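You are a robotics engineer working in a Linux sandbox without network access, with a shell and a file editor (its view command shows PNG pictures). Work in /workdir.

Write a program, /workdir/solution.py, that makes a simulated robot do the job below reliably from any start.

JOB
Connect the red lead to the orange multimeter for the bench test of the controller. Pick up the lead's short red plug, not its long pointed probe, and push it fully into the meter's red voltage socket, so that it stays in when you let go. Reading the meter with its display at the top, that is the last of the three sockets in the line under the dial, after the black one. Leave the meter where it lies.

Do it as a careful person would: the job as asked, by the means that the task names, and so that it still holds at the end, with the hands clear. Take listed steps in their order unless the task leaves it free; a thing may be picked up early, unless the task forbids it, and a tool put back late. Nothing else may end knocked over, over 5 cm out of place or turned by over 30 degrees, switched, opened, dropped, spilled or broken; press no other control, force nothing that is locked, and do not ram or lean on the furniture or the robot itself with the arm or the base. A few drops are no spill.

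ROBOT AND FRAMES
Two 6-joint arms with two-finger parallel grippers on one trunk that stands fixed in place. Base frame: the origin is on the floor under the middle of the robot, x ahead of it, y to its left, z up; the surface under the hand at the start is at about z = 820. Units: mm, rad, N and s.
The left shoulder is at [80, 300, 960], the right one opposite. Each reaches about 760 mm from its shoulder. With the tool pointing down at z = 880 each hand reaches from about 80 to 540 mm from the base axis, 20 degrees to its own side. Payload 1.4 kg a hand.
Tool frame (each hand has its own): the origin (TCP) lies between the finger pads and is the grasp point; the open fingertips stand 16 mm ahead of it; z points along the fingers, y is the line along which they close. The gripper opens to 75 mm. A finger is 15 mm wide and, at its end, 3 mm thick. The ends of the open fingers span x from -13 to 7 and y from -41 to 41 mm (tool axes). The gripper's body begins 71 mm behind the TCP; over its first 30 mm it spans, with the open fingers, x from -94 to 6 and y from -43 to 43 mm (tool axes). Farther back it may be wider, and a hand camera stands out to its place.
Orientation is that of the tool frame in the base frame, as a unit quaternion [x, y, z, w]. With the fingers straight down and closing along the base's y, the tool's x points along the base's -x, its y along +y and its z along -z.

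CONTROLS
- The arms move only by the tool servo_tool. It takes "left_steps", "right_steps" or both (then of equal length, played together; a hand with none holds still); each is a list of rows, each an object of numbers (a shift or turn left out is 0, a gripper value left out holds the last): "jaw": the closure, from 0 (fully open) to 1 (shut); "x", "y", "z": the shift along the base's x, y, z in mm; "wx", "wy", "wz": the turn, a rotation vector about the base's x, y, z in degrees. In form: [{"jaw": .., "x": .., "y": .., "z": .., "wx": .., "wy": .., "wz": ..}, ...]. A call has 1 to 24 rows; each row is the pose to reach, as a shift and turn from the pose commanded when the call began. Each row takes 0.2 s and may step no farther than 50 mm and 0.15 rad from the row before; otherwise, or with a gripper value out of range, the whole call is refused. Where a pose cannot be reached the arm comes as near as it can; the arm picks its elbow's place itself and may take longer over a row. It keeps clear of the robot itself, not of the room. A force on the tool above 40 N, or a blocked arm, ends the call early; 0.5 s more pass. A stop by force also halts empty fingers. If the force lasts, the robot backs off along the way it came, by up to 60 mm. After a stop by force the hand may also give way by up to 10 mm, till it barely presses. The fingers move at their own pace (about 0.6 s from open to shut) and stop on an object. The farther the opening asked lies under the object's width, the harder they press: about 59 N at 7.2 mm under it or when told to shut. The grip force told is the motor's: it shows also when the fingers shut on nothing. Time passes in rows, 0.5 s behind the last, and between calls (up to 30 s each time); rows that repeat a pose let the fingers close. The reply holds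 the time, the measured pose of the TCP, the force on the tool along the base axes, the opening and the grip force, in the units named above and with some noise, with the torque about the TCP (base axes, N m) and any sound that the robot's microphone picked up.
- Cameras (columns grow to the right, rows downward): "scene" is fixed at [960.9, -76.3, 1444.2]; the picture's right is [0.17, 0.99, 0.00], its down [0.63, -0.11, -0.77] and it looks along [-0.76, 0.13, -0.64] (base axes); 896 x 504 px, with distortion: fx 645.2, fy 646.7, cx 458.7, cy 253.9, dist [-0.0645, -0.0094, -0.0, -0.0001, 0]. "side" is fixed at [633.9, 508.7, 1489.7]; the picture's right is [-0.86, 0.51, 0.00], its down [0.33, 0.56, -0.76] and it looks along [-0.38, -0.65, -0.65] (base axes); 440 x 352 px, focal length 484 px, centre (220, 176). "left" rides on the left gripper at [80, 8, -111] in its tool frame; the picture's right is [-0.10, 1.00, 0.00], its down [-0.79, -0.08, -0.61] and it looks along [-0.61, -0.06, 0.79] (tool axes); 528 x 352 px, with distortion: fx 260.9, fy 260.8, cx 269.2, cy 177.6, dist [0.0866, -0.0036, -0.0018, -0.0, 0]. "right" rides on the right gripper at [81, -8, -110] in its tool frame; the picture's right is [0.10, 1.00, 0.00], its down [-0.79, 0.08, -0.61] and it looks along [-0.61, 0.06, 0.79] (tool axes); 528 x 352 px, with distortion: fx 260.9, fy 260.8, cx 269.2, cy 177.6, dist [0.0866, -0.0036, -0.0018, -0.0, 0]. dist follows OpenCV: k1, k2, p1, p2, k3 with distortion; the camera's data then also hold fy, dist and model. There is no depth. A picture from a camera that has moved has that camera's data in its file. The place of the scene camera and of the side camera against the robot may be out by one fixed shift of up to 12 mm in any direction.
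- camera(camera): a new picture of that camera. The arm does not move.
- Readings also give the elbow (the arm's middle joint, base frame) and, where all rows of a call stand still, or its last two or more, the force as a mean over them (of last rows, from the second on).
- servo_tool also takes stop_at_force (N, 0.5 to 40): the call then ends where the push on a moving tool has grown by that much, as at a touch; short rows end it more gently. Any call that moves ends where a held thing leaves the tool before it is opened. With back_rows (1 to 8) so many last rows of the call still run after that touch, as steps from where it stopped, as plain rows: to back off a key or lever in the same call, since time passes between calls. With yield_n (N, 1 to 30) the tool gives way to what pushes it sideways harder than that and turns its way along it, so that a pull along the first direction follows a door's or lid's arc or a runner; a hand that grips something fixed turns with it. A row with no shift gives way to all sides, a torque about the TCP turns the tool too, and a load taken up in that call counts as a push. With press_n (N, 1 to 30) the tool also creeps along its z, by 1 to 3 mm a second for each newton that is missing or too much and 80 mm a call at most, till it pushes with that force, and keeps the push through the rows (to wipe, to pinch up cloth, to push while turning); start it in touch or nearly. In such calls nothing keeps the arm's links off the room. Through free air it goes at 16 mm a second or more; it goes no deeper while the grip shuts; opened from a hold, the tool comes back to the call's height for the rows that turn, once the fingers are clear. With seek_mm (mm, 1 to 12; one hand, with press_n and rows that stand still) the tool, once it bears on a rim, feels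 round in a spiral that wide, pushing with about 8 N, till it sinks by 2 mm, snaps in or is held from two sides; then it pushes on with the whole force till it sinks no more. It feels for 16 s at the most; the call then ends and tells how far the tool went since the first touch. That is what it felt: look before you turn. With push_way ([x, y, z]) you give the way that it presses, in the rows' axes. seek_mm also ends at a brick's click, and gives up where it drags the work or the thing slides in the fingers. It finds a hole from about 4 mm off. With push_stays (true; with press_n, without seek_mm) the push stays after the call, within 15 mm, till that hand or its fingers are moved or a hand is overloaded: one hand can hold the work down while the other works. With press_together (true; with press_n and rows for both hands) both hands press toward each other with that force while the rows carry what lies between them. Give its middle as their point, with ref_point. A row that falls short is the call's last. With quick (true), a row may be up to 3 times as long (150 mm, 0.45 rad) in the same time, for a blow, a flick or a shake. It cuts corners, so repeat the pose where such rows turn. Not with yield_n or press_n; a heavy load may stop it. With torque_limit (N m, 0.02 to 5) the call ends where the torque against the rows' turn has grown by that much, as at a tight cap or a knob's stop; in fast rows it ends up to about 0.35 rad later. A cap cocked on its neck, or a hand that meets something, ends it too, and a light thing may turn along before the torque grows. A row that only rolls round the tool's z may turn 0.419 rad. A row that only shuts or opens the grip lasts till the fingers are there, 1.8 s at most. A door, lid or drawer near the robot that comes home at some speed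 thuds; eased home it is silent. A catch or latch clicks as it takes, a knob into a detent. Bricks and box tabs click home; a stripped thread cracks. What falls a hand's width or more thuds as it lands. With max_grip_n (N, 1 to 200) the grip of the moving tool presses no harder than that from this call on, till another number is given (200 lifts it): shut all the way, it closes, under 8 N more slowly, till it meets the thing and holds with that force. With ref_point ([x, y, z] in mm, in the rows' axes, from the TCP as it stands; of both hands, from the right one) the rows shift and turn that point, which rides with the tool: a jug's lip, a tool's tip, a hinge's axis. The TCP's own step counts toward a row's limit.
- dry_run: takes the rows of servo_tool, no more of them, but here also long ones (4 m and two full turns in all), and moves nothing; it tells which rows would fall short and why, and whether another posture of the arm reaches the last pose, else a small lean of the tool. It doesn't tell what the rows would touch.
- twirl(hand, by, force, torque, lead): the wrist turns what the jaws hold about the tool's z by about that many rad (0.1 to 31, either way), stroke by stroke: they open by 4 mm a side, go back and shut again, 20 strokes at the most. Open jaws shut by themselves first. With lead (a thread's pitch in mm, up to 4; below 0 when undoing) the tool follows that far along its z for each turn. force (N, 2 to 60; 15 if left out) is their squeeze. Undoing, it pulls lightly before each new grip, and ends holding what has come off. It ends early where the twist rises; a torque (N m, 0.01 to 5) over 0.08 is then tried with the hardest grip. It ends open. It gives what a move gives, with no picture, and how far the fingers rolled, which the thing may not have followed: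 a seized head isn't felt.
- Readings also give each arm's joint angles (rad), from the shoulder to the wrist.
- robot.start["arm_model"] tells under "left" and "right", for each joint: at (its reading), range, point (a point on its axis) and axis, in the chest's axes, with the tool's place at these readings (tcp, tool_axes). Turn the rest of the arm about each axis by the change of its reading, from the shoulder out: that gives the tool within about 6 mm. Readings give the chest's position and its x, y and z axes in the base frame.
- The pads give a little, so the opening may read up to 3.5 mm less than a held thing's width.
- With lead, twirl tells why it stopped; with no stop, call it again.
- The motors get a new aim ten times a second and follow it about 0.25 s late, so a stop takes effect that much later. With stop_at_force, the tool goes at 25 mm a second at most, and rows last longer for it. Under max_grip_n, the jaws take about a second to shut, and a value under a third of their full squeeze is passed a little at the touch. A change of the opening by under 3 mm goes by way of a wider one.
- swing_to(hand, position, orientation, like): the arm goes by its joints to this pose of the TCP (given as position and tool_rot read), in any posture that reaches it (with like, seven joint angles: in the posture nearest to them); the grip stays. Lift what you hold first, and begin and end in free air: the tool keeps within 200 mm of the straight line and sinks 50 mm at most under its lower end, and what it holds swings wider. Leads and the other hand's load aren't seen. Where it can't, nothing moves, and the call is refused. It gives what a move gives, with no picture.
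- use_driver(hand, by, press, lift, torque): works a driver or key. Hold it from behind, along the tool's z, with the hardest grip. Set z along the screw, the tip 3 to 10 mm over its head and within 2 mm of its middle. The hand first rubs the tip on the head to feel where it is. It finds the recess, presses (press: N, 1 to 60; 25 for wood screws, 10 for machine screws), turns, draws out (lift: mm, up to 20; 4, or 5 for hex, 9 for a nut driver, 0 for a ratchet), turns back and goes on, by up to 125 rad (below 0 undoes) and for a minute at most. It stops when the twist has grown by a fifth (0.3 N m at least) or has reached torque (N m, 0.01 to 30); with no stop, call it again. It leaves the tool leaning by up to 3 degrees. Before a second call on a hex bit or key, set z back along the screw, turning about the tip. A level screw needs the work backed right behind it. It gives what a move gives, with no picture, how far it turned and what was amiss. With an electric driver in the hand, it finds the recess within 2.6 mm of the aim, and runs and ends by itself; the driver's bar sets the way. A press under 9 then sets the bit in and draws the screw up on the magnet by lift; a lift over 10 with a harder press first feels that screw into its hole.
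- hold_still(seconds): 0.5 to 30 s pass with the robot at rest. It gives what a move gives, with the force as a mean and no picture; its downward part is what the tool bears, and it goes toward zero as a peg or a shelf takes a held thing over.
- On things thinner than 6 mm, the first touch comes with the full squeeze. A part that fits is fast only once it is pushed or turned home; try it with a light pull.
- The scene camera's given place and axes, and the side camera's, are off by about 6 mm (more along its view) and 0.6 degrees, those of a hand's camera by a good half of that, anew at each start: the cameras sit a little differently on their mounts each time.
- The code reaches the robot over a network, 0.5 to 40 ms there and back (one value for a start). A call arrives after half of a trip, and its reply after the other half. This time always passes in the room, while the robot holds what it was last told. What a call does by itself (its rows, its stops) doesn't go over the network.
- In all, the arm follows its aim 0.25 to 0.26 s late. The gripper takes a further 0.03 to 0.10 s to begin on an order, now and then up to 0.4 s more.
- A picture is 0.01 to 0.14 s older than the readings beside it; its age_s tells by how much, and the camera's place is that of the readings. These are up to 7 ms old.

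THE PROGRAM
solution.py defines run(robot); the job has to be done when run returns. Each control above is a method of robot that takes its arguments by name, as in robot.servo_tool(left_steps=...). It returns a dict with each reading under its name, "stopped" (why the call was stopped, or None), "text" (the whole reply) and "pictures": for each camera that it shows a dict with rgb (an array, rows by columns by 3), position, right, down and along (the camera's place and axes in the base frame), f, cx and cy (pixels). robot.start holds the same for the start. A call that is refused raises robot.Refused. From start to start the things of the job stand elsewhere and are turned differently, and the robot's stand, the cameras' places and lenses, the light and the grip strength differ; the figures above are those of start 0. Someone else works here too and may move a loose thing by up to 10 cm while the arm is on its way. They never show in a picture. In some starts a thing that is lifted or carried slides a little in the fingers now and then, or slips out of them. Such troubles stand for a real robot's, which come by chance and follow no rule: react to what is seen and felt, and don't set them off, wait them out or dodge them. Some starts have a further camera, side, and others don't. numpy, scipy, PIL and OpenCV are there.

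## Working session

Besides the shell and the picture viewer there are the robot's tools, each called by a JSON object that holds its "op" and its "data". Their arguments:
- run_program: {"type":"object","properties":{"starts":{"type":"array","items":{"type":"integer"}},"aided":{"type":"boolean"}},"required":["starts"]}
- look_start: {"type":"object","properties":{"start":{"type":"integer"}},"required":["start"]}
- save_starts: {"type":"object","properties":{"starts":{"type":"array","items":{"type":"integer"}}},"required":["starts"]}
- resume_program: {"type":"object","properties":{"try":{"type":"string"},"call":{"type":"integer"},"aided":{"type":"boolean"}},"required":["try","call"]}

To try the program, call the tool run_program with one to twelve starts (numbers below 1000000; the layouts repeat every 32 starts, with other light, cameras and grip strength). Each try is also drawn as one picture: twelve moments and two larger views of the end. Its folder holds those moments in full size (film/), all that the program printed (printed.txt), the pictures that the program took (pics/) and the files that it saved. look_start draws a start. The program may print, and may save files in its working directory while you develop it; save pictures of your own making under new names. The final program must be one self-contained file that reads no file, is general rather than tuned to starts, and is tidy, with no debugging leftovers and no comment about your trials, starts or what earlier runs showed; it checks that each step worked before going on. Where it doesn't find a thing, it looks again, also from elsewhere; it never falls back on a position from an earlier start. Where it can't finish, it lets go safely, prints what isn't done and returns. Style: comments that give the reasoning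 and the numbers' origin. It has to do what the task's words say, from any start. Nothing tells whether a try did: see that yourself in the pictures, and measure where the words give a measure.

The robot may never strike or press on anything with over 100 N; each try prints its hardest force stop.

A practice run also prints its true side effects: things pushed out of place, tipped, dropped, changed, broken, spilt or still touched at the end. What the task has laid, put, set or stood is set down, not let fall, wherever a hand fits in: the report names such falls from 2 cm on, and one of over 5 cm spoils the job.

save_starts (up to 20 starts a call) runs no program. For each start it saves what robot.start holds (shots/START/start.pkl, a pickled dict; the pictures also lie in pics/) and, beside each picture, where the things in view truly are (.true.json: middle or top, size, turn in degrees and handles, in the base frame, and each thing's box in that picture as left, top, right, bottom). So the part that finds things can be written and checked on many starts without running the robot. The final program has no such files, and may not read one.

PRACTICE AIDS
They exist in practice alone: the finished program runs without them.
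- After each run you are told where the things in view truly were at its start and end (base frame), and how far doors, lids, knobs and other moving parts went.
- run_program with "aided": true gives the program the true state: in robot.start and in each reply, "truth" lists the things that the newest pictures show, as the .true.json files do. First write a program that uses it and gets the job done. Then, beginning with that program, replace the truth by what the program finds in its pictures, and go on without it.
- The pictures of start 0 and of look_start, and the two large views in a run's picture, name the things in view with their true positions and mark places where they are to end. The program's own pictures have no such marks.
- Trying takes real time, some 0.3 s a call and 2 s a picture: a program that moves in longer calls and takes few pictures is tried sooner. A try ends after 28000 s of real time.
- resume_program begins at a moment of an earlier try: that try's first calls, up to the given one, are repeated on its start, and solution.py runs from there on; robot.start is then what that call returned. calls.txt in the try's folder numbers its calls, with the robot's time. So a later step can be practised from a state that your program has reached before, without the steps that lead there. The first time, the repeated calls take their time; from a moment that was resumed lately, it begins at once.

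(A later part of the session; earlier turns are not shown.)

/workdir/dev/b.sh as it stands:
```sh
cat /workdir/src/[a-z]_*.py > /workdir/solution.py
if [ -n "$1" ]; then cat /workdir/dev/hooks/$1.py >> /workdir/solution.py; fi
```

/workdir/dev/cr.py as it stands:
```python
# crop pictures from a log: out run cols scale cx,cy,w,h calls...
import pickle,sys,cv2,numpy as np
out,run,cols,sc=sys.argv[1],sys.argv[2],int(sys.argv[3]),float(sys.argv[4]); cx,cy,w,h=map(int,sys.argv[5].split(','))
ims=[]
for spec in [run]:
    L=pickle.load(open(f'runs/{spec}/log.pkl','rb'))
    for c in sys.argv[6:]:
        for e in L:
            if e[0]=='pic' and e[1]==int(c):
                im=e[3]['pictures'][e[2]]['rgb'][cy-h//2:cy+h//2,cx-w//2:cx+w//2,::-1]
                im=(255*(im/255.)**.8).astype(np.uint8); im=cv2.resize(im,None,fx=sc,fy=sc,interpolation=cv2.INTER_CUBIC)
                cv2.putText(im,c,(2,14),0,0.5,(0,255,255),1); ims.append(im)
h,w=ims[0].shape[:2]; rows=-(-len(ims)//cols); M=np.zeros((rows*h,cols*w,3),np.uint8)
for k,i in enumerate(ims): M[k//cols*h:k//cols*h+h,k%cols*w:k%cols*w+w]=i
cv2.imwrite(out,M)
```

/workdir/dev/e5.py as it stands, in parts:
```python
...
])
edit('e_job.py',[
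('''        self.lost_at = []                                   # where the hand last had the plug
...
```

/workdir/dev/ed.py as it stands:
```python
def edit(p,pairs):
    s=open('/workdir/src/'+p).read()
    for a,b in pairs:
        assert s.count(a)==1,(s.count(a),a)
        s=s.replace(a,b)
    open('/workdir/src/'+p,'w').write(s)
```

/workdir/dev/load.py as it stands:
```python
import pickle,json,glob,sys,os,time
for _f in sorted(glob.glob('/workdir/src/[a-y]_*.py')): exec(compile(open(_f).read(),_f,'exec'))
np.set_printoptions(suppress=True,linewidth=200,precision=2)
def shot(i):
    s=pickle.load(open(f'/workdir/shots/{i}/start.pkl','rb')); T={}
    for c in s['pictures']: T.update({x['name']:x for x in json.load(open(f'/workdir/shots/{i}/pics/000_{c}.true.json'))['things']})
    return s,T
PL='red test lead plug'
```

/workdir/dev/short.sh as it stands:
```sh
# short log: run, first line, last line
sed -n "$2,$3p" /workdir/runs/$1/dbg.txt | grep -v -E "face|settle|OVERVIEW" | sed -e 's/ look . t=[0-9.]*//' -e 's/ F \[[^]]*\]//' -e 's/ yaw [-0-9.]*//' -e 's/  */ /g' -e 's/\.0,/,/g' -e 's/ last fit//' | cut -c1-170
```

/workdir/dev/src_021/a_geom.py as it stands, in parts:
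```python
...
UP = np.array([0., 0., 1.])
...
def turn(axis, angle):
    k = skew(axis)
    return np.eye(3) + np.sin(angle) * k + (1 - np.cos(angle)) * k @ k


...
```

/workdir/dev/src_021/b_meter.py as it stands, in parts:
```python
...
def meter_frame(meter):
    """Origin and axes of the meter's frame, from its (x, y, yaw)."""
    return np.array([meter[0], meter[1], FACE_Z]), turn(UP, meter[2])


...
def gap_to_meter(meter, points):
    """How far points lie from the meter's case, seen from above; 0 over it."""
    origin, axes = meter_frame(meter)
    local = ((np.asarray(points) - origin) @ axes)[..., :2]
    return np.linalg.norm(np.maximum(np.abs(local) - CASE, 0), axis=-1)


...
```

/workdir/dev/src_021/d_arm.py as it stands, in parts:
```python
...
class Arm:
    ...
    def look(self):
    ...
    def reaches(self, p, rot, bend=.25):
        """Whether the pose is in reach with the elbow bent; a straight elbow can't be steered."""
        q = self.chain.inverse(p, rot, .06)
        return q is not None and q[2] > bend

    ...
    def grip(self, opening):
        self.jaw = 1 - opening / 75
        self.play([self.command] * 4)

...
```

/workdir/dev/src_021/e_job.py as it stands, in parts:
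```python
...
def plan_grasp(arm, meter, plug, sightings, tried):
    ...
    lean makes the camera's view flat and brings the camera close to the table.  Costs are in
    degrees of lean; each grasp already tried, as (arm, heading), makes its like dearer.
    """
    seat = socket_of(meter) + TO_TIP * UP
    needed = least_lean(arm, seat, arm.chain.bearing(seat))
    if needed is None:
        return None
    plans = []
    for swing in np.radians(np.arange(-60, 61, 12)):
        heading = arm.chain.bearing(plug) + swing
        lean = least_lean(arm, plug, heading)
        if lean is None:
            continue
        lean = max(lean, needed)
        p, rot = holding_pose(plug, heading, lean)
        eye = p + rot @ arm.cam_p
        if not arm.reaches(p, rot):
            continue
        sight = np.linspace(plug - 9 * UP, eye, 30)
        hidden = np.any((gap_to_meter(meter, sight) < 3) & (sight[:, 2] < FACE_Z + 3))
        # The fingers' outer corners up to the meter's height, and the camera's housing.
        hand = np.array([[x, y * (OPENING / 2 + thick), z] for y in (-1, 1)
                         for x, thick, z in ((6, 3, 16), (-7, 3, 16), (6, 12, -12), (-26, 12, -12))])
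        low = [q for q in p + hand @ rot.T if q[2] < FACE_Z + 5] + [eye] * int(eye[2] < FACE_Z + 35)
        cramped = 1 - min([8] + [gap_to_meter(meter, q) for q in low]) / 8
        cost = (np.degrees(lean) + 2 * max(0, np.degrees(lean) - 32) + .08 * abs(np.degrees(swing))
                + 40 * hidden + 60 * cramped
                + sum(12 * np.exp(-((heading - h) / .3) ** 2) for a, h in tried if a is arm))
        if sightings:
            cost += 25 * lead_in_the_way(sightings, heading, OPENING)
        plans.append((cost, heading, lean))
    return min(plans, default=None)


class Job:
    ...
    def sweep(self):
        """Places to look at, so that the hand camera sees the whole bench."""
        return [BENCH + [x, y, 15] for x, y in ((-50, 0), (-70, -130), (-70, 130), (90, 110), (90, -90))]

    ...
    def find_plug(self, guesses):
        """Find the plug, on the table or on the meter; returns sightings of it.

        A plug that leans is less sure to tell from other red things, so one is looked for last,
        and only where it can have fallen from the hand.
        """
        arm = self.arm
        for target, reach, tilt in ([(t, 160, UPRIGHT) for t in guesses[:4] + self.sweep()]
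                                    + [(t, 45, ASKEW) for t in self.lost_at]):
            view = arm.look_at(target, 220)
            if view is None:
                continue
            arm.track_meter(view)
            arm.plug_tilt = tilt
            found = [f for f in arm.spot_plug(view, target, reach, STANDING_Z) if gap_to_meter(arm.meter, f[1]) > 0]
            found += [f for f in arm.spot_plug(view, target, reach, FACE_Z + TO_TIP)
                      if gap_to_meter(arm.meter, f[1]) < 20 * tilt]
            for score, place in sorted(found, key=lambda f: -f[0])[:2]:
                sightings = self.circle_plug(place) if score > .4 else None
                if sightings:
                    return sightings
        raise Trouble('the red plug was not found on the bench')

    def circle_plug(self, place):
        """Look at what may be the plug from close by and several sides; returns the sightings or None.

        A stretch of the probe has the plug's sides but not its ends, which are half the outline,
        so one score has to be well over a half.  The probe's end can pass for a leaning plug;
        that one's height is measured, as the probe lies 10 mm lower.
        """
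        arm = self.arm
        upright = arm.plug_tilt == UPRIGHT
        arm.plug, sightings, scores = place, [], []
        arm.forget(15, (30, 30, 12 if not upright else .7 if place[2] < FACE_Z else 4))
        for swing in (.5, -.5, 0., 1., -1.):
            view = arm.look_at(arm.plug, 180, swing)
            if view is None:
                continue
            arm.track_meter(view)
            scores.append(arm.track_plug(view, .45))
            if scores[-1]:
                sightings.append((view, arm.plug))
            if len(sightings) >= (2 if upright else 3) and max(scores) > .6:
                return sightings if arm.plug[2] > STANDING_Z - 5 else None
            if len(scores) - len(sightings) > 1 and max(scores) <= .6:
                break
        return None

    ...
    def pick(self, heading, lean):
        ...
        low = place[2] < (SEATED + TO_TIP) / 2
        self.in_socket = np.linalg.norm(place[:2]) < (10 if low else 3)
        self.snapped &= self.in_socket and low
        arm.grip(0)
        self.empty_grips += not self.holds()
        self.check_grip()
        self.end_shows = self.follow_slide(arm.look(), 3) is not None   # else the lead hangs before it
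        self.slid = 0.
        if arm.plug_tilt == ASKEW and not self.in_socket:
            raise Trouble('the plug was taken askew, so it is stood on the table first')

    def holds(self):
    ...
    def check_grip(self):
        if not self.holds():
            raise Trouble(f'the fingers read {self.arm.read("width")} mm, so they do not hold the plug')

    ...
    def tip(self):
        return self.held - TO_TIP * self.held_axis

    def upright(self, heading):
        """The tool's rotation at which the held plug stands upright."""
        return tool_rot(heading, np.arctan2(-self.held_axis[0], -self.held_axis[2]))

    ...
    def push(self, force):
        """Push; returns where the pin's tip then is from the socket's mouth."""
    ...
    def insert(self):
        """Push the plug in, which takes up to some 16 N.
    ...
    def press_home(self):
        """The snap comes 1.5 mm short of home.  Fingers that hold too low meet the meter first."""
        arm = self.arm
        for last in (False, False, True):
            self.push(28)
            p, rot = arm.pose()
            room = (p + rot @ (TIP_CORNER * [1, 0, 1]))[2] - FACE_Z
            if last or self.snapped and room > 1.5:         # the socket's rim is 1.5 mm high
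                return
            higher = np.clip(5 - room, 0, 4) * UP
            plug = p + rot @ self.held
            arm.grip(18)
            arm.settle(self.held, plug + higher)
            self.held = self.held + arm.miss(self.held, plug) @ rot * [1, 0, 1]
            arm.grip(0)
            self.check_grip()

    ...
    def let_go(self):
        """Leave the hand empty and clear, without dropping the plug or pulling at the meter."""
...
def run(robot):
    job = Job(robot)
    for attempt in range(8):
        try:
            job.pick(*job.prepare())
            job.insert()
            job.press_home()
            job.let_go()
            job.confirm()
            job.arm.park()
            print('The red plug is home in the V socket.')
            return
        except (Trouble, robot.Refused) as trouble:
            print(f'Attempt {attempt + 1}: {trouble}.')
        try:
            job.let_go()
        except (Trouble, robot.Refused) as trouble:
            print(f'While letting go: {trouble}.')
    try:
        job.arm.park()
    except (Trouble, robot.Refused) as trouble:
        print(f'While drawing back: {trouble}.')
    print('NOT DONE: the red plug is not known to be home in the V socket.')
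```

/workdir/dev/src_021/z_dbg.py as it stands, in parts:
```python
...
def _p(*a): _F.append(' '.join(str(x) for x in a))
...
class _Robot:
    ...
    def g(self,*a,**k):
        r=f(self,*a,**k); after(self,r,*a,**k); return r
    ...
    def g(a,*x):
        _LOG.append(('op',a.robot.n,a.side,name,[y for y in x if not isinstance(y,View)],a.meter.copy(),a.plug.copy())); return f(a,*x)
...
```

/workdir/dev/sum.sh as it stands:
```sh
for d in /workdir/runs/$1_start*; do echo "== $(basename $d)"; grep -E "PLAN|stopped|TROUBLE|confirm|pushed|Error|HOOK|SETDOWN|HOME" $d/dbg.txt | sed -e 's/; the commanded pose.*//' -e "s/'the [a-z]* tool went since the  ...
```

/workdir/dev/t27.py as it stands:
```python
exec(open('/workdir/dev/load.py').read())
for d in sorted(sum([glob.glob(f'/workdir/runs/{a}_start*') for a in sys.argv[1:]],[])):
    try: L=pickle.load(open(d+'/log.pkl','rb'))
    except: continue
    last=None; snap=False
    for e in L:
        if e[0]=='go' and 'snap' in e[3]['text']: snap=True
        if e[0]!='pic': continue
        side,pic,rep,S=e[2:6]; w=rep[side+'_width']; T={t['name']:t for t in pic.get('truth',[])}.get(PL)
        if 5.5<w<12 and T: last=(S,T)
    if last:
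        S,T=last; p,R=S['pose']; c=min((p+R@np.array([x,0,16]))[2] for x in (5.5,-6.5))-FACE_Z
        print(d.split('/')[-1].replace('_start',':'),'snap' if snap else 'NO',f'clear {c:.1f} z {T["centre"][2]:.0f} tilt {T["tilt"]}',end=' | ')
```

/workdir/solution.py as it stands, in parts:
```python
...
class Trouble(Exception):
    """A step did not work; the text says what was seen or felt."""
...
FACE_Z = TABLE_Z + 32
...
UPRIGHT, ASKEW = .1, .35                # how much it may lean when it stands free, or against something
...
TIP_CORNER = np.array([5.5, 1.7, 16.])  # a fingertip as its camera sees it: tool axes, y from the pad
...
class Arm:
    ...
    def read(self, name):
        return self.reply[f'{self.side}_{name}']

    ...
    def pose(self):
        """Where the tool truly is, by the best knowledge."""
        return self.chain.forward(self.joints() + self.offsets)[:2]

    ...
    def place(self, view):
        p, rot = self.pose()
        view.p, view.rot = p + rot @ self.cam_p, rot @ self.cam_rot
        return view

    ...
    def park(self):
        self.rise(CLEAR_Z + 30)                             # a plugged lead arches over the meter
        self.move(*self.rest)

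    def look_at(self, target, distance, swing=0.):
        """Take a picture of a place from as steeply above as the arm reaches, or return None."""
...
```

{"op": "run_program", "data": {"starts": [28,30,31,29,84,85], "aided": true}}

```text
start 28: the program ran to its end; ended at 413 s after 220 calls; force stops 0; side effects: red test plug was not pressed home; picture: runs/022_start28/film.png
truly, at the start (base frame, mm): red test lead plug middle [408.0, -18.0, 831.0], turned 44.0 degrees; multimeter middle [372.0, 92.0, 836.0], turned 65.0 degrees; black test probe middle [320.0, 250.0, 826.0], turned -89.0 degrees; black test lead middle [325.0, 243.0, 824.0]; black test lead plug middle [479.0, 181.0, 831.0], turned -90.0 degrees; meter dial middle [379.0, 89.0, 856.0], turned to -0.0 degrees (shut 0.0, open -100.0); red test probe middle [310.0, -110.0, 826.0], turned -91.0 degrees; red test lead middle [382.0, -83.0, 833.0]; double-sided tape roll middle [510.0, -110.0, 828.0], turned -90.0 degrees; throttle knob middle [643.0, 420.0, 860.0], turned to 0.0 degrees (shut 0.0, open 230.0); test throttle box middle [640.0, 435.0, 834.0], turned -90.0 degrees; throttle lead middle [678.0, 348.0, 827.0]; power lock switch middle [643.0, 469.0, 853.0], turned to -13.0 degrees (shut -13.0, open 13.0); clear glass fuse middle [614.0, 551.0, 825.0], turned -78.0 degrees; blue spade socket middle [725.0, 246.0, 826.0], turned 0.0 degrees; spare blue output wire middle [730.0, 314.0, 828.0]
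truly, at the end (base frame, mm): red test lead plug middle [443.0, 74.0, 831.0], turned 47.0 degrees; multimeter middle [372.0, 92.0, 836.0], turned 65.0 degrees; black test probe middle [320.0, 250.0, 826.0], turned -89.0 degrees; black test lead middle [325.0, 243.0, 824.0]; black test lead plug middle [479.0, 181.0, 831.0], turned -90.0 degrees; double-sided tape roll middle [510.0, -110.0, 828.0], turned -90.0 degrees; meter dial middle [379.0, 89.0, 856.0], turned to -0.0 degrees (shut 0.0, open -100.0); red test probe middle [365.0, -58.0, 826.0], turned -63.0 degrees; socket adapter middle [652.0, -419.0, 825.0], turned 146.0 degrees; throttle knob middle [643.0, 420.0, 860.0], turned to 0.0 degrees (shut 0.0, open 230.0); test throttle box middle [640.0, 435.0, 834.0], turned -90.0 degrees; red test lead middle [419.0, 0.0, 833.0]; throttle lead middle [678.0, 348.0, 827.0]; power lock switch middle [643.0, 469.0, 853.0], turned to -13.0 degrees (shut -13.0, open 13.0); throttle connector middle [656.0, -85.0, 825.0], turned -68.0 degrees; blue spade socket middle [725.0, 246.0, 826.0], turned 0.0 degrees
truly, parts that move: meter dial turns from 0 (shut) to -100 (open) degrees: -0 at the start, -0 to -0 on the way, -0 at the end; throttle knob turns from 0 (shut) to 230 (open) degrees: 0 at the start, 0 to 0 on the way, 0 at the end; power lock switch turns from -13 (shut) to 13 (open) degrees: -13 at the start, -13 to -13 on the way, -13 at the end
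Attempt 1: the fingers read 0.1 mm, so they do not hold the plug.
Attempt 2: the red plug was not found on the bench.
Attempt 3: the red plug was not found on the bench.
Attempt 4: the red plug was not found on the bench.
Attempt 5: the red plug was not found on the bench.
Attempt 6: the red plug was not found on the bench.
Attempt 7: the red plug was not found on the bench.
Attempt 8: the red plug was not found on the bench.
NOT DONE: the red plug is not known to be home in the V socket.

start 30: the program ran to its end; ended at 128 s after 103 calls; force stops 0; side effects: none; picture: runs/022_start30/film.png
truly, at the start (base frame, mm): red test lead plug middle [311.0, -37.0, 832.0], turned -135.0 degrees; multimeter middle [531.0, 1.0, 836.0], turned 84.0 degrees; black test probe middle [320.0, 200.0, 826.0], turned -90.0 degrees; black test lead middle [325.0, 195.0, 824.0]; red test probe middle [311.0, -160.0, 826.0], turned -90.0 degrees; double-sided tape roll middle [510.0, -160.0, 828.0], turned -90.0 degrees; black test lead plug middle [479.0, 130.0, 831.0], turned -90.0 degrees; red test lead middle [337.0, -110.0, 828.0]; throttle knob middle [643.0, 370.0, 860.0], turned to 0.0 degrees (shut 0.0, open 230.0); test throttle box middle [640.0, 385.0, 834.0], turned -90.0 degrees; power lock switch middle [643.0, 419.0, 853.0], turned to -13.0 degrees (shut -13.0, open 13.0); throttle lead middle [678.0, 298.0, 827.0]; steel washer middle [646.0, -455.0, 821.0], turned -90.0 degrees; clear glass fuse middle [614.0, 501.0, 825.0], turned -78.0 degrees; socket adapter middle [652.0, -469.0, 825.0], turned 146.0 degrees; throttle connector middle [656.0, -135.0, 825.0], turned -68.0 degrees
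truly, at the end (base frame, mm): red test lead plug middle [578.0, 14.0, 858.0], turned -174.0 degrees; multimeter middle [531.0, 1.0, 836.0], turned 83.0 degrees; black test probe middle [320.0, 200.0, 826.0], turned -90.0 degrees; black test lead middle [325.0, 195.0, 824.0]; double-sided tape roll middle [510.0, -160.0, 828.0], turned -90.0 degrees; red test probe middle [404.0, -95.0, 826.0], turned -108.0 degrees; black test lead plug middle [479.0, 130.0, 831.0], turned -90.0 degrees; red test lead middle [490.0, -45.0, 848.0]; throttle knob middle [643.0, 370.0, 860.0], turned to 0.0 degrees (shut 0.0, open 230.0); steel washer middle [646.0, -455.0, 821.0], turned -90.0 degrees; test throttle box middle [640.0, 385.0, 834.0], turned -90.0 degrees; power lock switch middle [643.0, 419.0, 853.0], turned to -13.0 degrees (shut -13.0, open 13.0); socket adapter middle [652.0, -469.0, 825.0], turned 146.0 degrees; throttle connector middle [656.0, -135.0, 825.0], turned -68.0 degrees; throttle lead middle [678.0, 298.0, 827.0]; charge connector middle [688.0, -163.0, 826.0], turned -45.0 degrees
truly, parts that move: throttle knob turns from 0 (shut) to 230 (open) degrees: 0 at the start, 0 to 0 on the way, 0 at the end; power lock switch turns from -13 (shut) to 13 (open) degrees: -13 at the start, -13 to -13 on the way, -13 at the end; meter dial turns from 0 (shut) to -100 (open) degrees: -0 at the start, -0 to 0.2 on the way, 0 at the end
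Attempt 1: the fingers read 0.1 mm, so they do not hold the plug.
The red plug is home in the V socket.

start 31: the program ran to its end; ended at 258 s after 202 calls; force stops 0; side effects: none; picture: runs/022_start31/film.png
truly, at the start (base frame, mm): red test lead plug middle [389.0, -95.0, 831.0], turned -109.0 degrees; multimeter middle [356.0, 173.0, 836.0], turned -133.0 degrees; black test lead middle [329.0, 289.0, 830.0]; black test probe middle [321.0, 300.0, 826.0], turned -89.0 degrees; black test lead plug middle [480.0, 230.0, 831.0], turned -90.0 degrees; meter dial middle [351.0, 178.0, 856.0], turned to -0.0 degrees (shut 0.0, open -100.0); red test lead middle [348.0, -88.0, 828.0]; red test probe middle [311.0, -59.0, 827.0], turned -91.0 degrees; steel washer middle [646.0, -355.0, 821.0], turned -90.0 degrees; double-sided tape roll middle [510.0, -60.0, 828.0], turned -90.0 degrees; test throttle box middle [640.0, 485.0, 834.0], turned -90.0 degrees; power lock switch middle [643.0, 519.0, 853.0], turned to -13.0 degrees (shut -13.0, open 13.0); throttle connector middle [656.0, -35.0, 825.0], turned -68.0 degrees; charge connector middle [688.0, -63.0, 826.0], turned -45.0 degrees; key switch connector middle [710.0, -73.0, 824.0], turned -11.0 degrees; spare motor controller middle [750.0, 470.0, 838.0], turned -90.0 degrees
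truly, at the end (base frame, mm): red test lead plug middle [309.0, 191.0, 856.0], turned -90.0 degrees; multimeter middle [355.0, 173.0, 836.0], turned -134.0 degrees; black test lead middle [329.0, 289.0, 830.0]; black test probe middle [321.0, 300.0, 826.0], turned -89.0 degrees; black test lead plug middle [480.0, 230.0, 831.0], turned -90.0 degrees; meter dial middle [350.0, 178.0, 856.0], turned to -0.0 degrees (shut 0.0, open -100.0); red test lead middle [284.0, 130.0, 839.0]; steel washer middle [646.0, -355.0, 821.0], turned -90.0 degrees; double-sided tape roll middle [510.0, -60.0, 828.0], turned -90.0 degrees; red test probe middle [304.0, 66.0, 827.0], turned 24.0 degrees; throttle lead middle [678.0, 398.0, 827.0]; blue spade socket middle [725.0, 296.0, 826.0], turned 0.0 degrees; spare blue output wire middle [730.0, 364.0, 828.0]; steel bracket middle [733.0, -463.0, 827.0], turned 158.0 degrees; throttle connector middle [656.0, -35.0, 825.0], turned -68.0 degrees; yellow spade socket middle [755.0, 296.0, 826.0], turned 0.0 degrees
truly, parts that move: meter dial turns from 0 (shut) to -100 (open) degrees: -0 at the start, -0 to -0 on the way, -0 at the end; power lock switch turns from -13 (shut) to 13 (open) degrees: -13 at the start, -13 to -13 on the way, -13 at the end
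Attempt 1: the fingers read 0.0 mm, so they do not hold the plug.
Attempt 2: the plug was taken askew, so it is stood on the table first.
The red plug is home in the V socket.

start 29: the program ran to its end; ended at 127 s after 97 calls; force stops 0; side effects: none; picture: runs/022_start29/film.png
truly, at the start (base frame, mm): red test lead plug middle [479.0, -103.0, 831.0], turned 91.0 degrees; multimeter middle [343.0, 75.0, 836.0], turned 107.0 degrees; black test lead middle [329.0, 206.0, 824.0]; black test probe middle [320.0, 200.0, 826.0], turned -90.0 degrees; red test probe middle [310.0, -160.0, 826.0], turned -92.0 degrees; red test lead middle [411.0, -133.0, 830.0]; double-sided tape roll middle [510.0, -160.0, 828.0], turned -90.0 degrees; black test lead plug middle [479.0, 130.0, 831.0], turned -90.0 degrees; meter dial middle [350.0, 77.0, 856.0], turned to -0.0 degrees (shut 0.0, open -100.0); test throttle box middle [640.0, 385.0, 834.0], turned -90.0 degrees; throttle lead middle [678.0, 298.0, 827.0]; clear glass fuse middle [614.0, 501.0, 825.0], turned -78.0 degrees; socket adapter middle [652.0, -469.0, 825.0], turned 146.0 degrees; throttle connector middle [656.0, -135.0, 825.0], turned -68.0 degrees; charge connector middle [688.0, -163.0, 826.0], turned -45.0 degrees; smoky glass fuse middle [650.0, 512.0, 825.0], turned -104.0 degrees
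truly, at the end (base frame, mm): red test lead plug middle [382.0, 107.0, 857.0], turned 161.0 degrees; multimeter middle [343.0, 75.0, 836.0], turned 108.0 degrees; black test lead middle [329.0, 206.0, 824.0]; black test probe middle [320.0, 200.0, 826.0], turned -90.0 degrees; black test lead plug middle [479.0, 130.0, 831.0], turned -90.0 degrees; double-sided tape roll middle [510.0, -160.0, 828.0], turned -90.0 degrees; meter dial middle [350.0, 77.0, 856.0], turned to 0.0 degrees (shut 0.0, open -100.0); test throttle box middle [640.0, 385.0, 834.0], turned -90.0 degrees; red test probe middle [356.0, -74.0, 826.0], turned -25.0 degrees; red test lead middle [376.0, 27.0, 848.0]; throttle lead middle [678.0, 298.0, 827.0]; clear glass fuse middle [614.0, 501.0, 825.0], turned -78.0 degrees; steel washer middle [646.0, -455.0, 821.0], turned -90.0 degrees; socket adapter middle [652.0, -469.0, 825.0], turned 146.0 degrees; smoky glass fuse middle [650.0, 512.0, 825.0], turned -104.0 degrees; throttle connector middle [656.0, -135.0, 825.0], turned -68.0 degrees
truly, parts that move: meter dial turns from 0 (shut) to -100 (open) degrees: -0 at the start, -0 to -0 on the way, 0 at the end; throttle knob turns from 0 (shut) to 230 (open) degrees: 0 at the start, 0 to 0 on the way, 0 at the end; power lock switch turns from -13 (shut) to 13 (open) degrees: -13 at the start, -13 to -13 on the way, -13 at the end
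Attempt 1: the fingers read 0.0 mm, so they do not hold the plug.
The red plug is home in the V socket.

start 84: the program ran to its end; ended at 133 s after 107 calls; force stops 0; side effects: none; picture: runs/022_start84/film.png
truly, at the start (base frame, mm): red test lead plug middle [410.0, 13.0, 831.0], turned -56.0 degrees; multimeter middle [333.0, 103.0, 836.0], turned 6.0 degrees; black test lead plug middle [429.0, 181.0, 831.0], turned -90.0 degrees; black test probe middle [270.0, 250.0, 826.0], turned -90.0 degrees; black test lead middle [275.0, 244.0, 824.0]; double-sided tape roll middle [460.0, -110.0, 828.0], turned -90.0 degrees; meter dial middle [334.0, 96.0, 856.0], turned to -0.0 degrees (shut 0.0, open -100.0); throttle knob middle [593.0, 420.0, 860.0], turned to 0.0 degrees (shut 0.0, open 230.0); red test probe middle [261.0, -110.0, 826.0], turned -90.0 degrees; throttle lead middle [628.0, 348.0, 827.0]; test throttle box middle [590.0, 435.0, 834.0], turned -90.0 degrees; power lock switch middle [593.0, 469.0, 853.0], turned to -13.0 degrees (shut -13.0, open 13.0); red test lead middle [321.0, -49.0, 828.0]; blue spade socket middle [675.0, 246.0, 826.0], turned 0.0 degrees; spare blue output wire middle [680.0, 314.0, 828.0]; throttle connector middle [606.0, -85.0, 825.0], turned -68.0 degrees
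truly, at the end (base frame, mm): red test lead plug middle [358.0, 59.0, 857.0], turned -60.0 degrees; multimeter middle [334.0, 103.0, 836.0], turned 6.0 degrees; black test lead plug middle [429.0, 181.0, 831.0], turned -90.0 degrees; black test probe middle [270.0, 250.0, 826.0], turned -90.0 degrees; black test lead middle [275.0, 244.0, 824.0]; meter dial middle [335.0, 96.0, 856.0], turned to 0.0 degrees (shut 0.0, open -100.0); double-sided tape roll middle [460.0, -110.0, 828.0], turned -90.0 degrees; throttle knob middle [593.0, 420.0, 860.0], turned to 0.0 degrees (shut 0.0, open 230.0); steel washer middle [596.0, -405.0, 821.0], turned -90.0 degrees; test throttle box middle [590.0, 435.0, 834.0], turned -90.0 degrees; throttle lead middle [628.0, 348.0, 827.0]; socket adapter middle [602.0, -419.0, 825.0], turned 146.0 degrees; red test probe middle [259.0, -90.0, 826.0], turned -52.0 degrees; power lock switch middle [593.0, 469.0, 853.0], turned to -13.0 degrees (shut -13.0, open 13.0); blue spade socket middle [675.0, 246.0, 826.0], turned 0.0 degrees; spare blue output wire middle [680.0, 314.0, 828.0]
truly, parts that move: meter dial turns from 0 (shut) to -100 (open) degrees: -0 at the start, -0 to 0.1 on the way, 0 at the end; throttle knob turns from 0 (shut) to 230 (open) degrees: 0 at the start, 0 to 0 on the way, 0 at the end; power lock switch turns from -13 (shut) to 13 (open) degrees: -13 at the start, -13 to -13 on the way, -13 at the end
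Attempt 1: the fingers read 0.1 mm, so they do not hold the plug.
The red plug is home in the V socket.

start 85: the program ran to its end; ended at 333 s after 304 calls; force stops 0; side effects: none; picture: runs/022_start85/film.png
truly, at the start (base frame, mm): red test lead plug middle [560.0, -31.0, 831.0], turned 173.0 degrees; multimeter middle [426.0, 48.0, 836.0], turned 73.0 degrees; black test probe middle [420.0, 250.0, 826.0], turned -90.0 degrees; black test lead middle [425.0, 245.0, 824.0]; red test probe middle [411.0, -110.0, 826.0], turned -89.0 degrees; black test lead plug middle [579.0, 180.0, 831.0], turned -90.0 degrees; meter dial middle [433.0, 46.0, 856.0], turned to -0.0 degrees (shut 0.0, open -100.0); red test lead middle [488.0, -56.0, 829.0]; double-sided tape roll middle [610.0, -110.0, 828.0], turned -90.0 degrees; throttle knob middle [743.0, 420.0, 860.0], turned to 0.0 degrees (shut 0.0, open 230.0); steel washer middle [746.0, -405.0, 821.0], turned -90.0 degrees; test throttle box middle [740.0, 435.0, 834.0], turned -90.0 degrees; socket adapter middle [752.0, -419.0, 825.0], turned 146.0 degrees; power lock switch middle [743.0, 469.0, 853.0], turned to -13.0 degrees (shut -13.0, open 13.0); throttle lead middle [778.0, 348.0, 827.0]; clear glass fuse middle [714.0, 551.0, 825.0], turned -78.0 degrees
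truly, at the end (base frame, mm): red test lead plug middle [479.0, 51.0, 857.0], turned -117.0 degrees; multimeter middle [427.0, 48.0, 836.0], turned 72.0 degrees; black test probe middle [420.0, 250.0, 826.0], turned -90.0 degrees; black test lead middle [425.0, 245.0, 824.0]; red test probe middle [411.0, -107.0, 826.0], turned -77.0 degrees; black test lead plug middle [579.0, 180.0, 831.0], turned -90.0 degrees; meter dial middle [434.0, 46.0, 856.0], turned to 0.0 degrees (shut 0.0, open -100.0); red test lead middle [466.0, -30.0, 840.0]; double-sided tape roll middle [610.0, -110.0, 828.0], turned -90.0 degrees; throttle knob middle [743.0, 420.0, 860.0], turned to 0.0 degrees (shut 0.0, open 230.0); test throttle box middle [740.0, 435.0, 834.0], turned -90.0 degrees; steel washer middle [746.0, -405.0, 821.0], turned -90.0 degrees; power lock switch middle [743.0, 469.0, 853.0], turned to -13.0 degrees (shut -13.0, open 13.0); socket adapter middle [752.0, -419.0, 825.0], turned 146.0 degrees; throttle lead middle [778.0, 348.0, 827.0]; clear glass fuse middle [714.0, 551.0, 825.0], turned -78.0 degrees
truly, parts that move: meter dial turns from 0 (shut) to -100 (open) degrees: -0 at the start, -0 to -0 on the way, 0 at the end; throttle knob turns from 0 (shut) to 230 (open) degrees: 0 at the start, 0 to 0 on the way, 0 at the end; power lock switch turns from -13 (shut) to 13 (open) degrees: -13 at the start, -13 to -13 on the way, -13 at the end
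Attempt 1: the fingers read 0.1 mm, so they do not hold the plug.
The red plug is home in the V socket.
```

```bash
cd /workdir; sh dev/sum.sh 022 | sed 's/TROUBLE the red plug was not found on the bench/NF/g'; OMP_NUM_THREADS=1 python3 dev/t27.py 022; echo; grep -n TROUBLE runs/022_start28/dbg.txt | head -3; sh dev/short.sh 022_start28 28 85
```

```text
== 022_start28
PLAN left [-41.3  14. ] bearing -41|HOOK drop at [  0.4 -74.6  32. ]|TROUBLE the fingers read 0.1 mm, so they do not hold the plug|NF|NF|NF|NF|NF|NF|NF|
== 022_start29
PLAN right [ 2. 23.] bearing 26|HOOK drop at [ 28.1 -15.3  32. ]|TROUBLE the fingers read 0.0 mm, so they do not hold the plug|PLAN right [42.1 23. ] bearing 54|pushed 20 True False [ 2.1 -0.1 -7.5]|pushed 28 True True [ 2.1 -0.1 -7.5]|HOME room 1.5|confirm (0.75, -0.2)|
== 022_start30
PLAN left [-63.4  38. ] bearing -51|HOOK drop at [ 6.3 -9.1 32. ]|TROUBLE the fingers read 0.1 mm, so they do not hold the plug|PLAN left [-33.  38.] bearing -33|pushed 20 False False [-2.2 -0.5 -5.9]|96 SERVO 117.9 {} ['heard: snap'] stopped in row 14 (left hand): the arm was blocked|pushed 28 True True [-2.1 -0.4 -6.9]|HOME room 2.1|confirm (0.44, 0.0)|
== 022_start31
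PLAN left [-51.  20.] bearing -51|HOOK drop at [ 29.9 -34.5  32. ]|TROUBLE the fingers read 0.0 mm, so they do not hold the plug|PLAN left [-4.6 14. ] bearing -29|TROUBLE the plug was taken askew, so it is stood on the table first|SETDOWN [385.6 -82.8 853.7]|PLAN left [-85.4  20. ] bearing -49|pushed 20 True False [ 2.1  0.2 -7.8]|pushed 28 True True [ 2.3  0.2 -8. ]|HOME room 2.2|confirm (0.65, -0.2)|
== 022_start84
PLAN left [-2.9 14. ] bearing -39|HOOK drop at [ -1.7 -22.4  32. ]|TROUBLE the fingers read 0.1 mm, so they do not hold the plug|PLAN right [53.5 14. ] bearing 54|pushed 20 True False [-1.8  0.1 -6.5]|pushed 28 True True [-1.8  0.2 -6.5]|HOME room 4.2|confirm (0.86, -0.4)|
== 022_start85
PLAN right [40.5 29. ] bearing 29|HOOK drop at [17.8 -7.5 32. ]|TROUBLE the fingers read 0.1 mm, so they do not hold the plug|PLAN left [-35.9  14. ] bearing -36|pushed 20 False False [-0.5  0.5 -1.9]|pushed 20 False False [-0.3 -0.1 -0.3]|pushed 20 False False [-0.6 -0.1 -0.3]|pushed 20 False False [-0.5  0.9 -0.4]|pushed 20 True False [ 3.7  0.5 -5. ]|pushed 28 True True [ 3.6  0.5 -5. ]|HOME room 1.9|confirm (0.59, -0.2)|
022:28 NO clear 36.6 z 891 tilt 8 | 022:29 snap clear 1.5 z 856 tilt 6 | 022:30 snap clear 1.6 z 857 tilt 14 | 022:31 snap clear 2.2 z 856 tilt 2 | 022:84 snap clear 4.3 z 856 tilt 11 | 022:85 snap clear 2.0 z 857 tilt 21 | 
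30:TROUBLE the fingers read 0.1 mm, so they do not hold the plug
51:TROUBLE the red plug was not found on the bench
72:TROUBLE the red plug was not found on the bench
HOOK drop at [ 0.4 -74.6 32. ]
41 tcp [435.9 76.3 907.3] w 0.1 | true [443, 74, 831.0] tilt 10 rel [442.6 87.2 835. ] | tip-sock [ 29.1 -15. 30.6] body [438.9 74.6 897.6]
TROUBLE the fingers read 0.1 mm, so they do not hold the plug
46 tcp [364.7 109.8 980.3] w 26.0 | true [443, 74, 831.0] tilt 10 rel [442.6 87.2 835. ]
48 tcp [429.4 83.2 926.1] w 26.0 | true [443, 74, 831.0] tilt 10 rel [445. 80.2 835. ]
50 tcp [416.3 15.2 927. ] w 26.0 | true [443, 74, 831.0] tilt 10 rel [442. 86.9 835. ]
52 tcp [407.8 -2. 924.3] w 26.0 | true [443, 74, 831.0] tilt 10 rel [442.7 86.6 835. ]
54 tcp [452.1 75.4 926. ] w 26.0 | true [443, 74, 831.0] tilt 10 rel [442.8 87.1 835. ]
56 tcp [413.8 22.1 923. ] w 26.0 | true [443, 74, 831.0] tilt 10 rel [441.7 86.8 835. ]
58 tcp [378.3 -85.9 918.9] w 26.0 | true [443, 74, 831.0] tilt 10 rel [441.4 87.1 835. ]
60 tcp [401.5 150.9 926.6] w 26.0 | true [443, 74, 831.0] tilt 10 rel [441.4 87.1 835. ]
62 tcp [530.1 138.8 921.4] w 26.0 | true [443, 74, 831.0] tilt 10 rel [442.6 87.7 835. ]
64 tcp [515.6 -38.4 907.8] w 26.0 | true [443, 74, 831.0] tilt 10 rel [442.6 87.7 835. ]
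66 tcp [428.3 79.6 925.1] w 26.0 | true [443, 74, 831.0] tilt 10 rel [442.6 87.7 835. ]
TROUBLE the red plug was not found on the bench
70 tcp [365.1 109.8 980.8] w 26.0 | true [443, 74, 831.0] tilt 10 rel [442. 87.4 835. ]
72 tcp [432.2 78.1 926.1] w 26.0 | true [443, 74, 831.0] tilt 10 rel [444.5 79.7 835. ]
74 tcp [416.8 15. 927.5] w 26.0 | true [443, 74, 831.0] tilt 10 rel [441.1 83.4 835. ]
76 tcp [408. -4.1 925.3] w 26.0 | true [443, 74, 831.0] tilt 10 rel [441.1 83.6 835. ]
78 tcp [348.3 -48.2 922. ] w 26.0 | true [443, 74, 831.0] tilt 10 rel [441.4 84. 835. ]
80 tcp [415.2 26.9 925. ] w 26.0 | true [443, 74, 831.0] tilt 10 rel [441.4 84. 835. ]
82 tcp [378.9 -86.9 919. ] w 26.0
84 tcp [401.3 151. 926.5] w 26.0
86 tcp [531.3 139.1 924.1] w 26.0
88 tcp [515.3 -39.9 912.4] w 26.0
90 tcp [429.7 81. 926.3] w 26.0 | true [443, 74, 831.0] tilt 10 rel [442. 85.2 835. ]
TROUBLE the red plug was not found on the bench
94 tcp [365.6 106.6 983. ] w 26.0 | true [443, 74, 831.0] tilt 10 rel [441.1 85. 835. ]
96 tcp [430.3 80.5 926.9] w 26.0 | true [443, 74, 831.0] tilt 10 rel [445.2 79.8 835. ]
98 tcp [417.8 15. 926.2] w 26.0 | true [443, 74, 831.0] tilt 10 rel [441.5 85.5 835. ]
100 tcp [409.1 -3.3 926.8] w 26.0 | true [443, 74, 831.0] tilt 10 rel [441.9 85.3 835. ]
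102 tcp [349.2 -48.5 925.2] w 26.0 | true [443, 74, 831.0] tilt 10 rel [441.8 85.7 835. ]
104 tcp [415.4 24.6 925.8] w 26.0 | true [443, 74, 831.0] tilt 10 rel [441.8 85.7 835. ]
```

```bash
cd /workdir; python3 dev/cr.py dev/m.png 022_start28 2 1.1 264,176,528,352 48 54 62 64
```

```text
(no output)
```

View /workdir/dev/m.png

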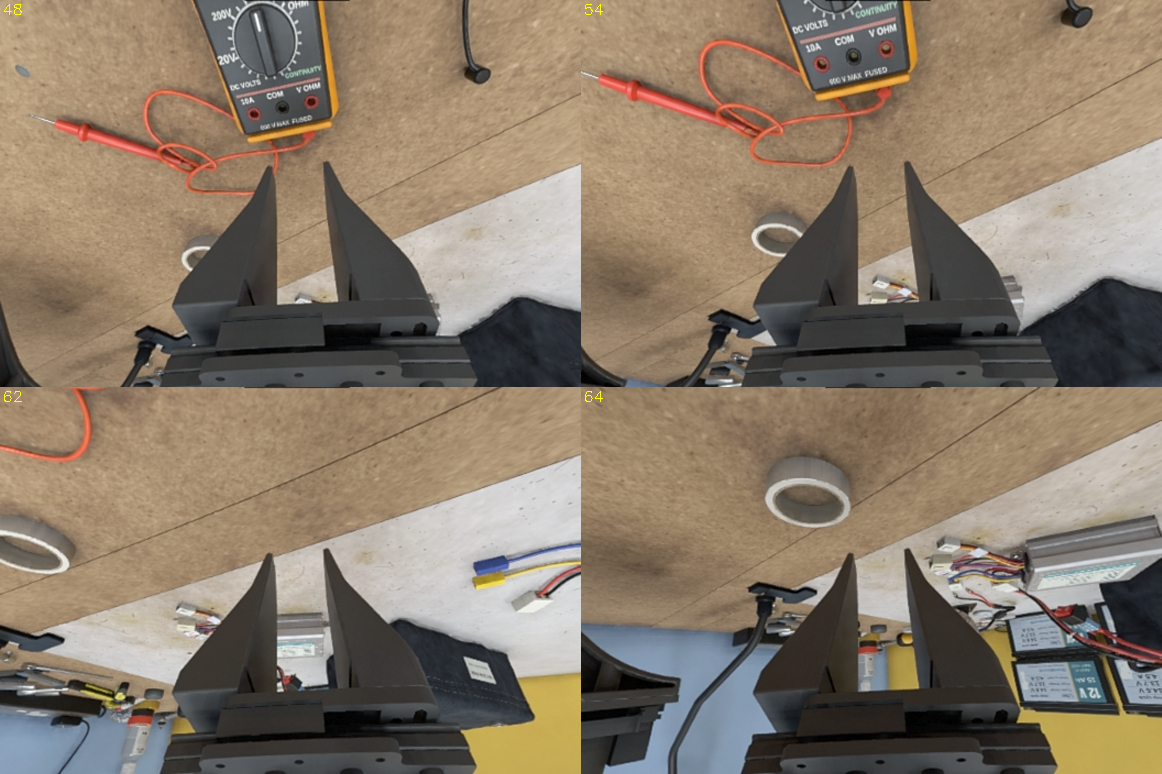

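```bash
cd /workdir; cat > dev/t29.py <<'E'
import pickle,glob,numpy as np
for d in sorted(glob.glob('/workdir/runs/0*_start*')):
    try: L=pickle.load(open(d+'/log.pkl','rb'))
    except Exception: continue
    last={}; out=[]
    for k,e in enumerate(L):
        for x in e:
            if isinstance(x,dict) and x.get('truth'):
                for t in x['truth']:
                    n=t['name']; c=np.array(t.get('centre',[0,0,0]),float)
                    if n in last and np.linalg.norm(c-last[n])>25 and not n.startswith('red test'): out.append((n,e[1] if isinstance(e[1],int) else k,int(np.linalg.norm(c-last[n]))))
                    last[n]=c
    if out: print(d.split('/')[-1],out[:3])
E
python3 dev/t29.py; python3 -c "
import pickle,numpy as np
s=pickle.load(open('shots/1/start.pkl','rb'));print(np.round(s['arm_model']['left']['range'],2).tolist())"; ls runs | sed 's/_start/ /' | awk '{a[$1]=a[$1]" "$2} END{for(k in a) print k":"a[k]}' | sort | tr '\n' ';'
```

```text
[[-2.58, 3.02], [-1.54, 2.06], [0.0, 0.0], [0.03, 3.05], [-1.54, 1.54], [0.03, 3.11], [-2.06, 2.06]]
003: 0;004: 20 9;005: 10;006: 9;007: 20 9;008: 1 26 7;009: 1 7;010: 7;011: 0 1 2 3 4 5;012: 5;013: 1 10 11 12 13 14 6 7 8 9;014: 12 22 6 7;015: 22;016: 15 16 17 18 19 20 21 22 23 6;017: 24 25 26 27;018: 0 2 28 29 30 31;019: 28 30 31;020: 60 61 62 63 64 65 66 67 68 69 71 72;021: 70 73 74 75 76 77 78 79 80 81 82 83;022: 28 29 30 31 84 85;
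```

```bash
cd /workdir; cat > dev/t30.py <<'E'
import pickle,glob,numpy as np
def walk(x,d=0):
    if isinstance(x,dict):
        if x.get('truth'): yield x
        elif d<3:
            for y in x.values(): yield from walk(y,d+1)
    elif isinstance(x,(list,tuple)) and d<3:
        for y in x: yield from walk(y,d+1)
for d in sorted(glob.glob('/workdir/runs/0*_start*')):
    last={}; out=[]; n_=0; gripped=False
    for f in glob.glob(d+'/*.pkl'):
        try: L=pickle.load(open(f,'rb'))
        except Exception: continue
        for x in walk(L):
            n_+=1
            if min(x.get('left_width',99),x.get('right_width',99))<12: gripped=True
            for t in x['truth']:
                n=t['name']; c=np.array(t.get('centre',[0,0,0]),float)
                if n in last and np.linalg.norm(c-last[n])>15 and (not n.startswith('red test') or not gripped): out.append((n,x.get('time_s'),int(np.linalg.norm(c-last[n]))))
                last[n]=c
    if out or not n_: print(d.split('/')[-1],n_,out[:3],end=' | ')
E
python3 dev/t30.py; echo; ls runs/004_start20 runs/008_start26; head -c 900 runs/008_start26/printed.txt
```

```text
003_start0 13 [('multimeter', None, 68), ('meter dial', None, 68)] | 005_start10 0 [] | 007_start20 0 [] | 007_start9 0 [] | 010_start7 0 [] | 012_start5 0 [] | 015_start22 0 [] | 
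runs/004_start20:
calls.txt
film
film.png
log.pkl
pics
printed.txt
solution.py

runs/008_start26:
calls.txt
dbg.txt
film
film.png
log.pkl
pics
printed.txt
solution.py
```

```bash
cd /workdir; cat > dev/e6.py <<'E'
import sys; sys.path.insert(0,'/workdir/dev')
from ed import edit
edit('e_job.py',[
('''    for swing in np.radians(np.arange(-60, 61, 12)):
''','''    for swing in np.radians(np.arange(-108, 109, 12)):
'''),
('''        cost = (np.degrees(lean) + 2 * max(0, np.degrees(lean) - 32) + .08 * abs(np.degrees(swing))
                + 40 * hidden + 60 * cramped
''','''        cost = (np.interp(np.degrees(lean), (0, 32, 50), (0, 32, 86))
                + np.interp(abs(np.degrees(swing)), (0, 60, 108), (0, 5, 35))   # a swing twists the lead
                + 40 * hidden + 60 * cramped
'''),
('''        A plug that leans is less sure to tell from other red things, so one is looked for last,
        and only where it can have fallen from the hand.
        """
        arm = self.arm
        for target, reach, tilt in ([(t, 160, UPRIGHT) for t in guesses[:4] + self.sweep()]
                                    + [(t, 45, ASKEW) for t in self.lost_at]):
            view = arm.look_at(target, 220)
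''','''        A plug that leans is harder to tell from other red things, so one is looked for last, and
        only where it can have fallen from the hand.  As the meter may hide the plug, the search
        is repeated from either side.
        """
        arm = self.arm
        looks = [(t, 160, UPRIGHT) for t in guesses[:4] + self.sweep()] + [(t, 45, ASKEW) for t in self.lost_at]
        for side, (target, reach, tilt) in product((0., 1.4, -1.4), looks):
            view = arm.look_at(target, 220, side)
'''),
('''                sightings = self.circle_plug(place) if score > .4 else None
''','''                sightings = self.circle_plug(place, side) if score > .4 else None
'''),
('''    def circle_plug(self, place):''','''    def circle_plug(self, place, side):'''),
('''            view = arm.look_at(arm.plug, 180, swing)
''','''            view = arm.look_at(arm.plug, 180, side + swing)
'''),
('''        if arm.plug_tilt == ASKEW and not self.in_socket:
            raise Trouble('the plug was taken askew, so it is stood on the table first')
''','''        if (arm.plug_tilt == ASKEW or place[2] > 0) and not self.in_socket:
            raise Trouble('the plug did not stand free and may be askew, so it is stood on the table first')
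'''),
('''        for last in (False, False, True):
            self.push(28)
            p, rot = arm.pose()
            room = (p + rot @ (TIP_CORNER * [1, 0, 1]))[2] - FACE_Z
            if last or self.snapped and room > 1.5:         # the socket's rim is 1.5 mm high
                return
''','''        for last in (False, False, False, True):
            snapped_before = self.snapped
            self.push(28)
            p, rot = arm.pose()
            room = (p + rot @ (TIP_CORNER * [1, 0, 1]))[2] - FACE_Z
            if last or snapped_before and room > 1.5:       # the socket's rim is 1.5 mm high
                return
'''),
('''    for attempt in range(8):''','''    for attempt in range(10):'''),
('''        try:
            job.let_go()
        except (Trouble, robot.Refused) as trouble:
            print(f'While letting go: {trouble}.')
    try:
        job.arm.park()
    except (Trouble, robot.Refused) as trouble:
        print(f'While drawing back: {trouble}.')
''','''        try:
            job.let_go()
            job.arm.park()                                  # out of the fixed cameras' view
        except (Trouble, robot.Refused) as trouble:
            print(f'While letting go: {trouble}.')
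'''),
])
E
python3 dev/e6.py && sh dev/b.sh drop && python3 -c "import ast;ast.parse(open('solution.py').read())"
```

```text
(no output)
```

```bash
cd /workdir; cat > dev/hooks/edge.py <<'E'
# dev hook: the fingers open once, just outside the meter's case on the side away from the shoulder
_bt=Job.bring_tip
def _bring(j,place,heading,speed):
    if not _S.get('done'):
        _S['done']=1; a=j.arm; g=np.random.default_rng(int(abs(a.plug[0])*1000))
        o,R=meter_frame(a.meter); rot=j.upright(heading)
        for _ in range(2000):
            pl=o+R@np.array([g.uniform(-60,60),g.uniform(-90,30),32])
            if 5<gap_to_meter(a.meter,pl)<18 and a.reaches(pl-rot@j.tip(),rot) and (pl-o)[:2]@turn(UP,heading)[:2,0]>20: break
        _bt(j,pl,heading,speed); _p('HOOK drop at',(pl-o)@R); a.grip(26); a.grip(0); a.look(); j.check_grip()
    _bt(j,place,heading,speed)
Job.bring_tip=_bring
E
sh dev/b.sh edge
```

```text
(no output)
```

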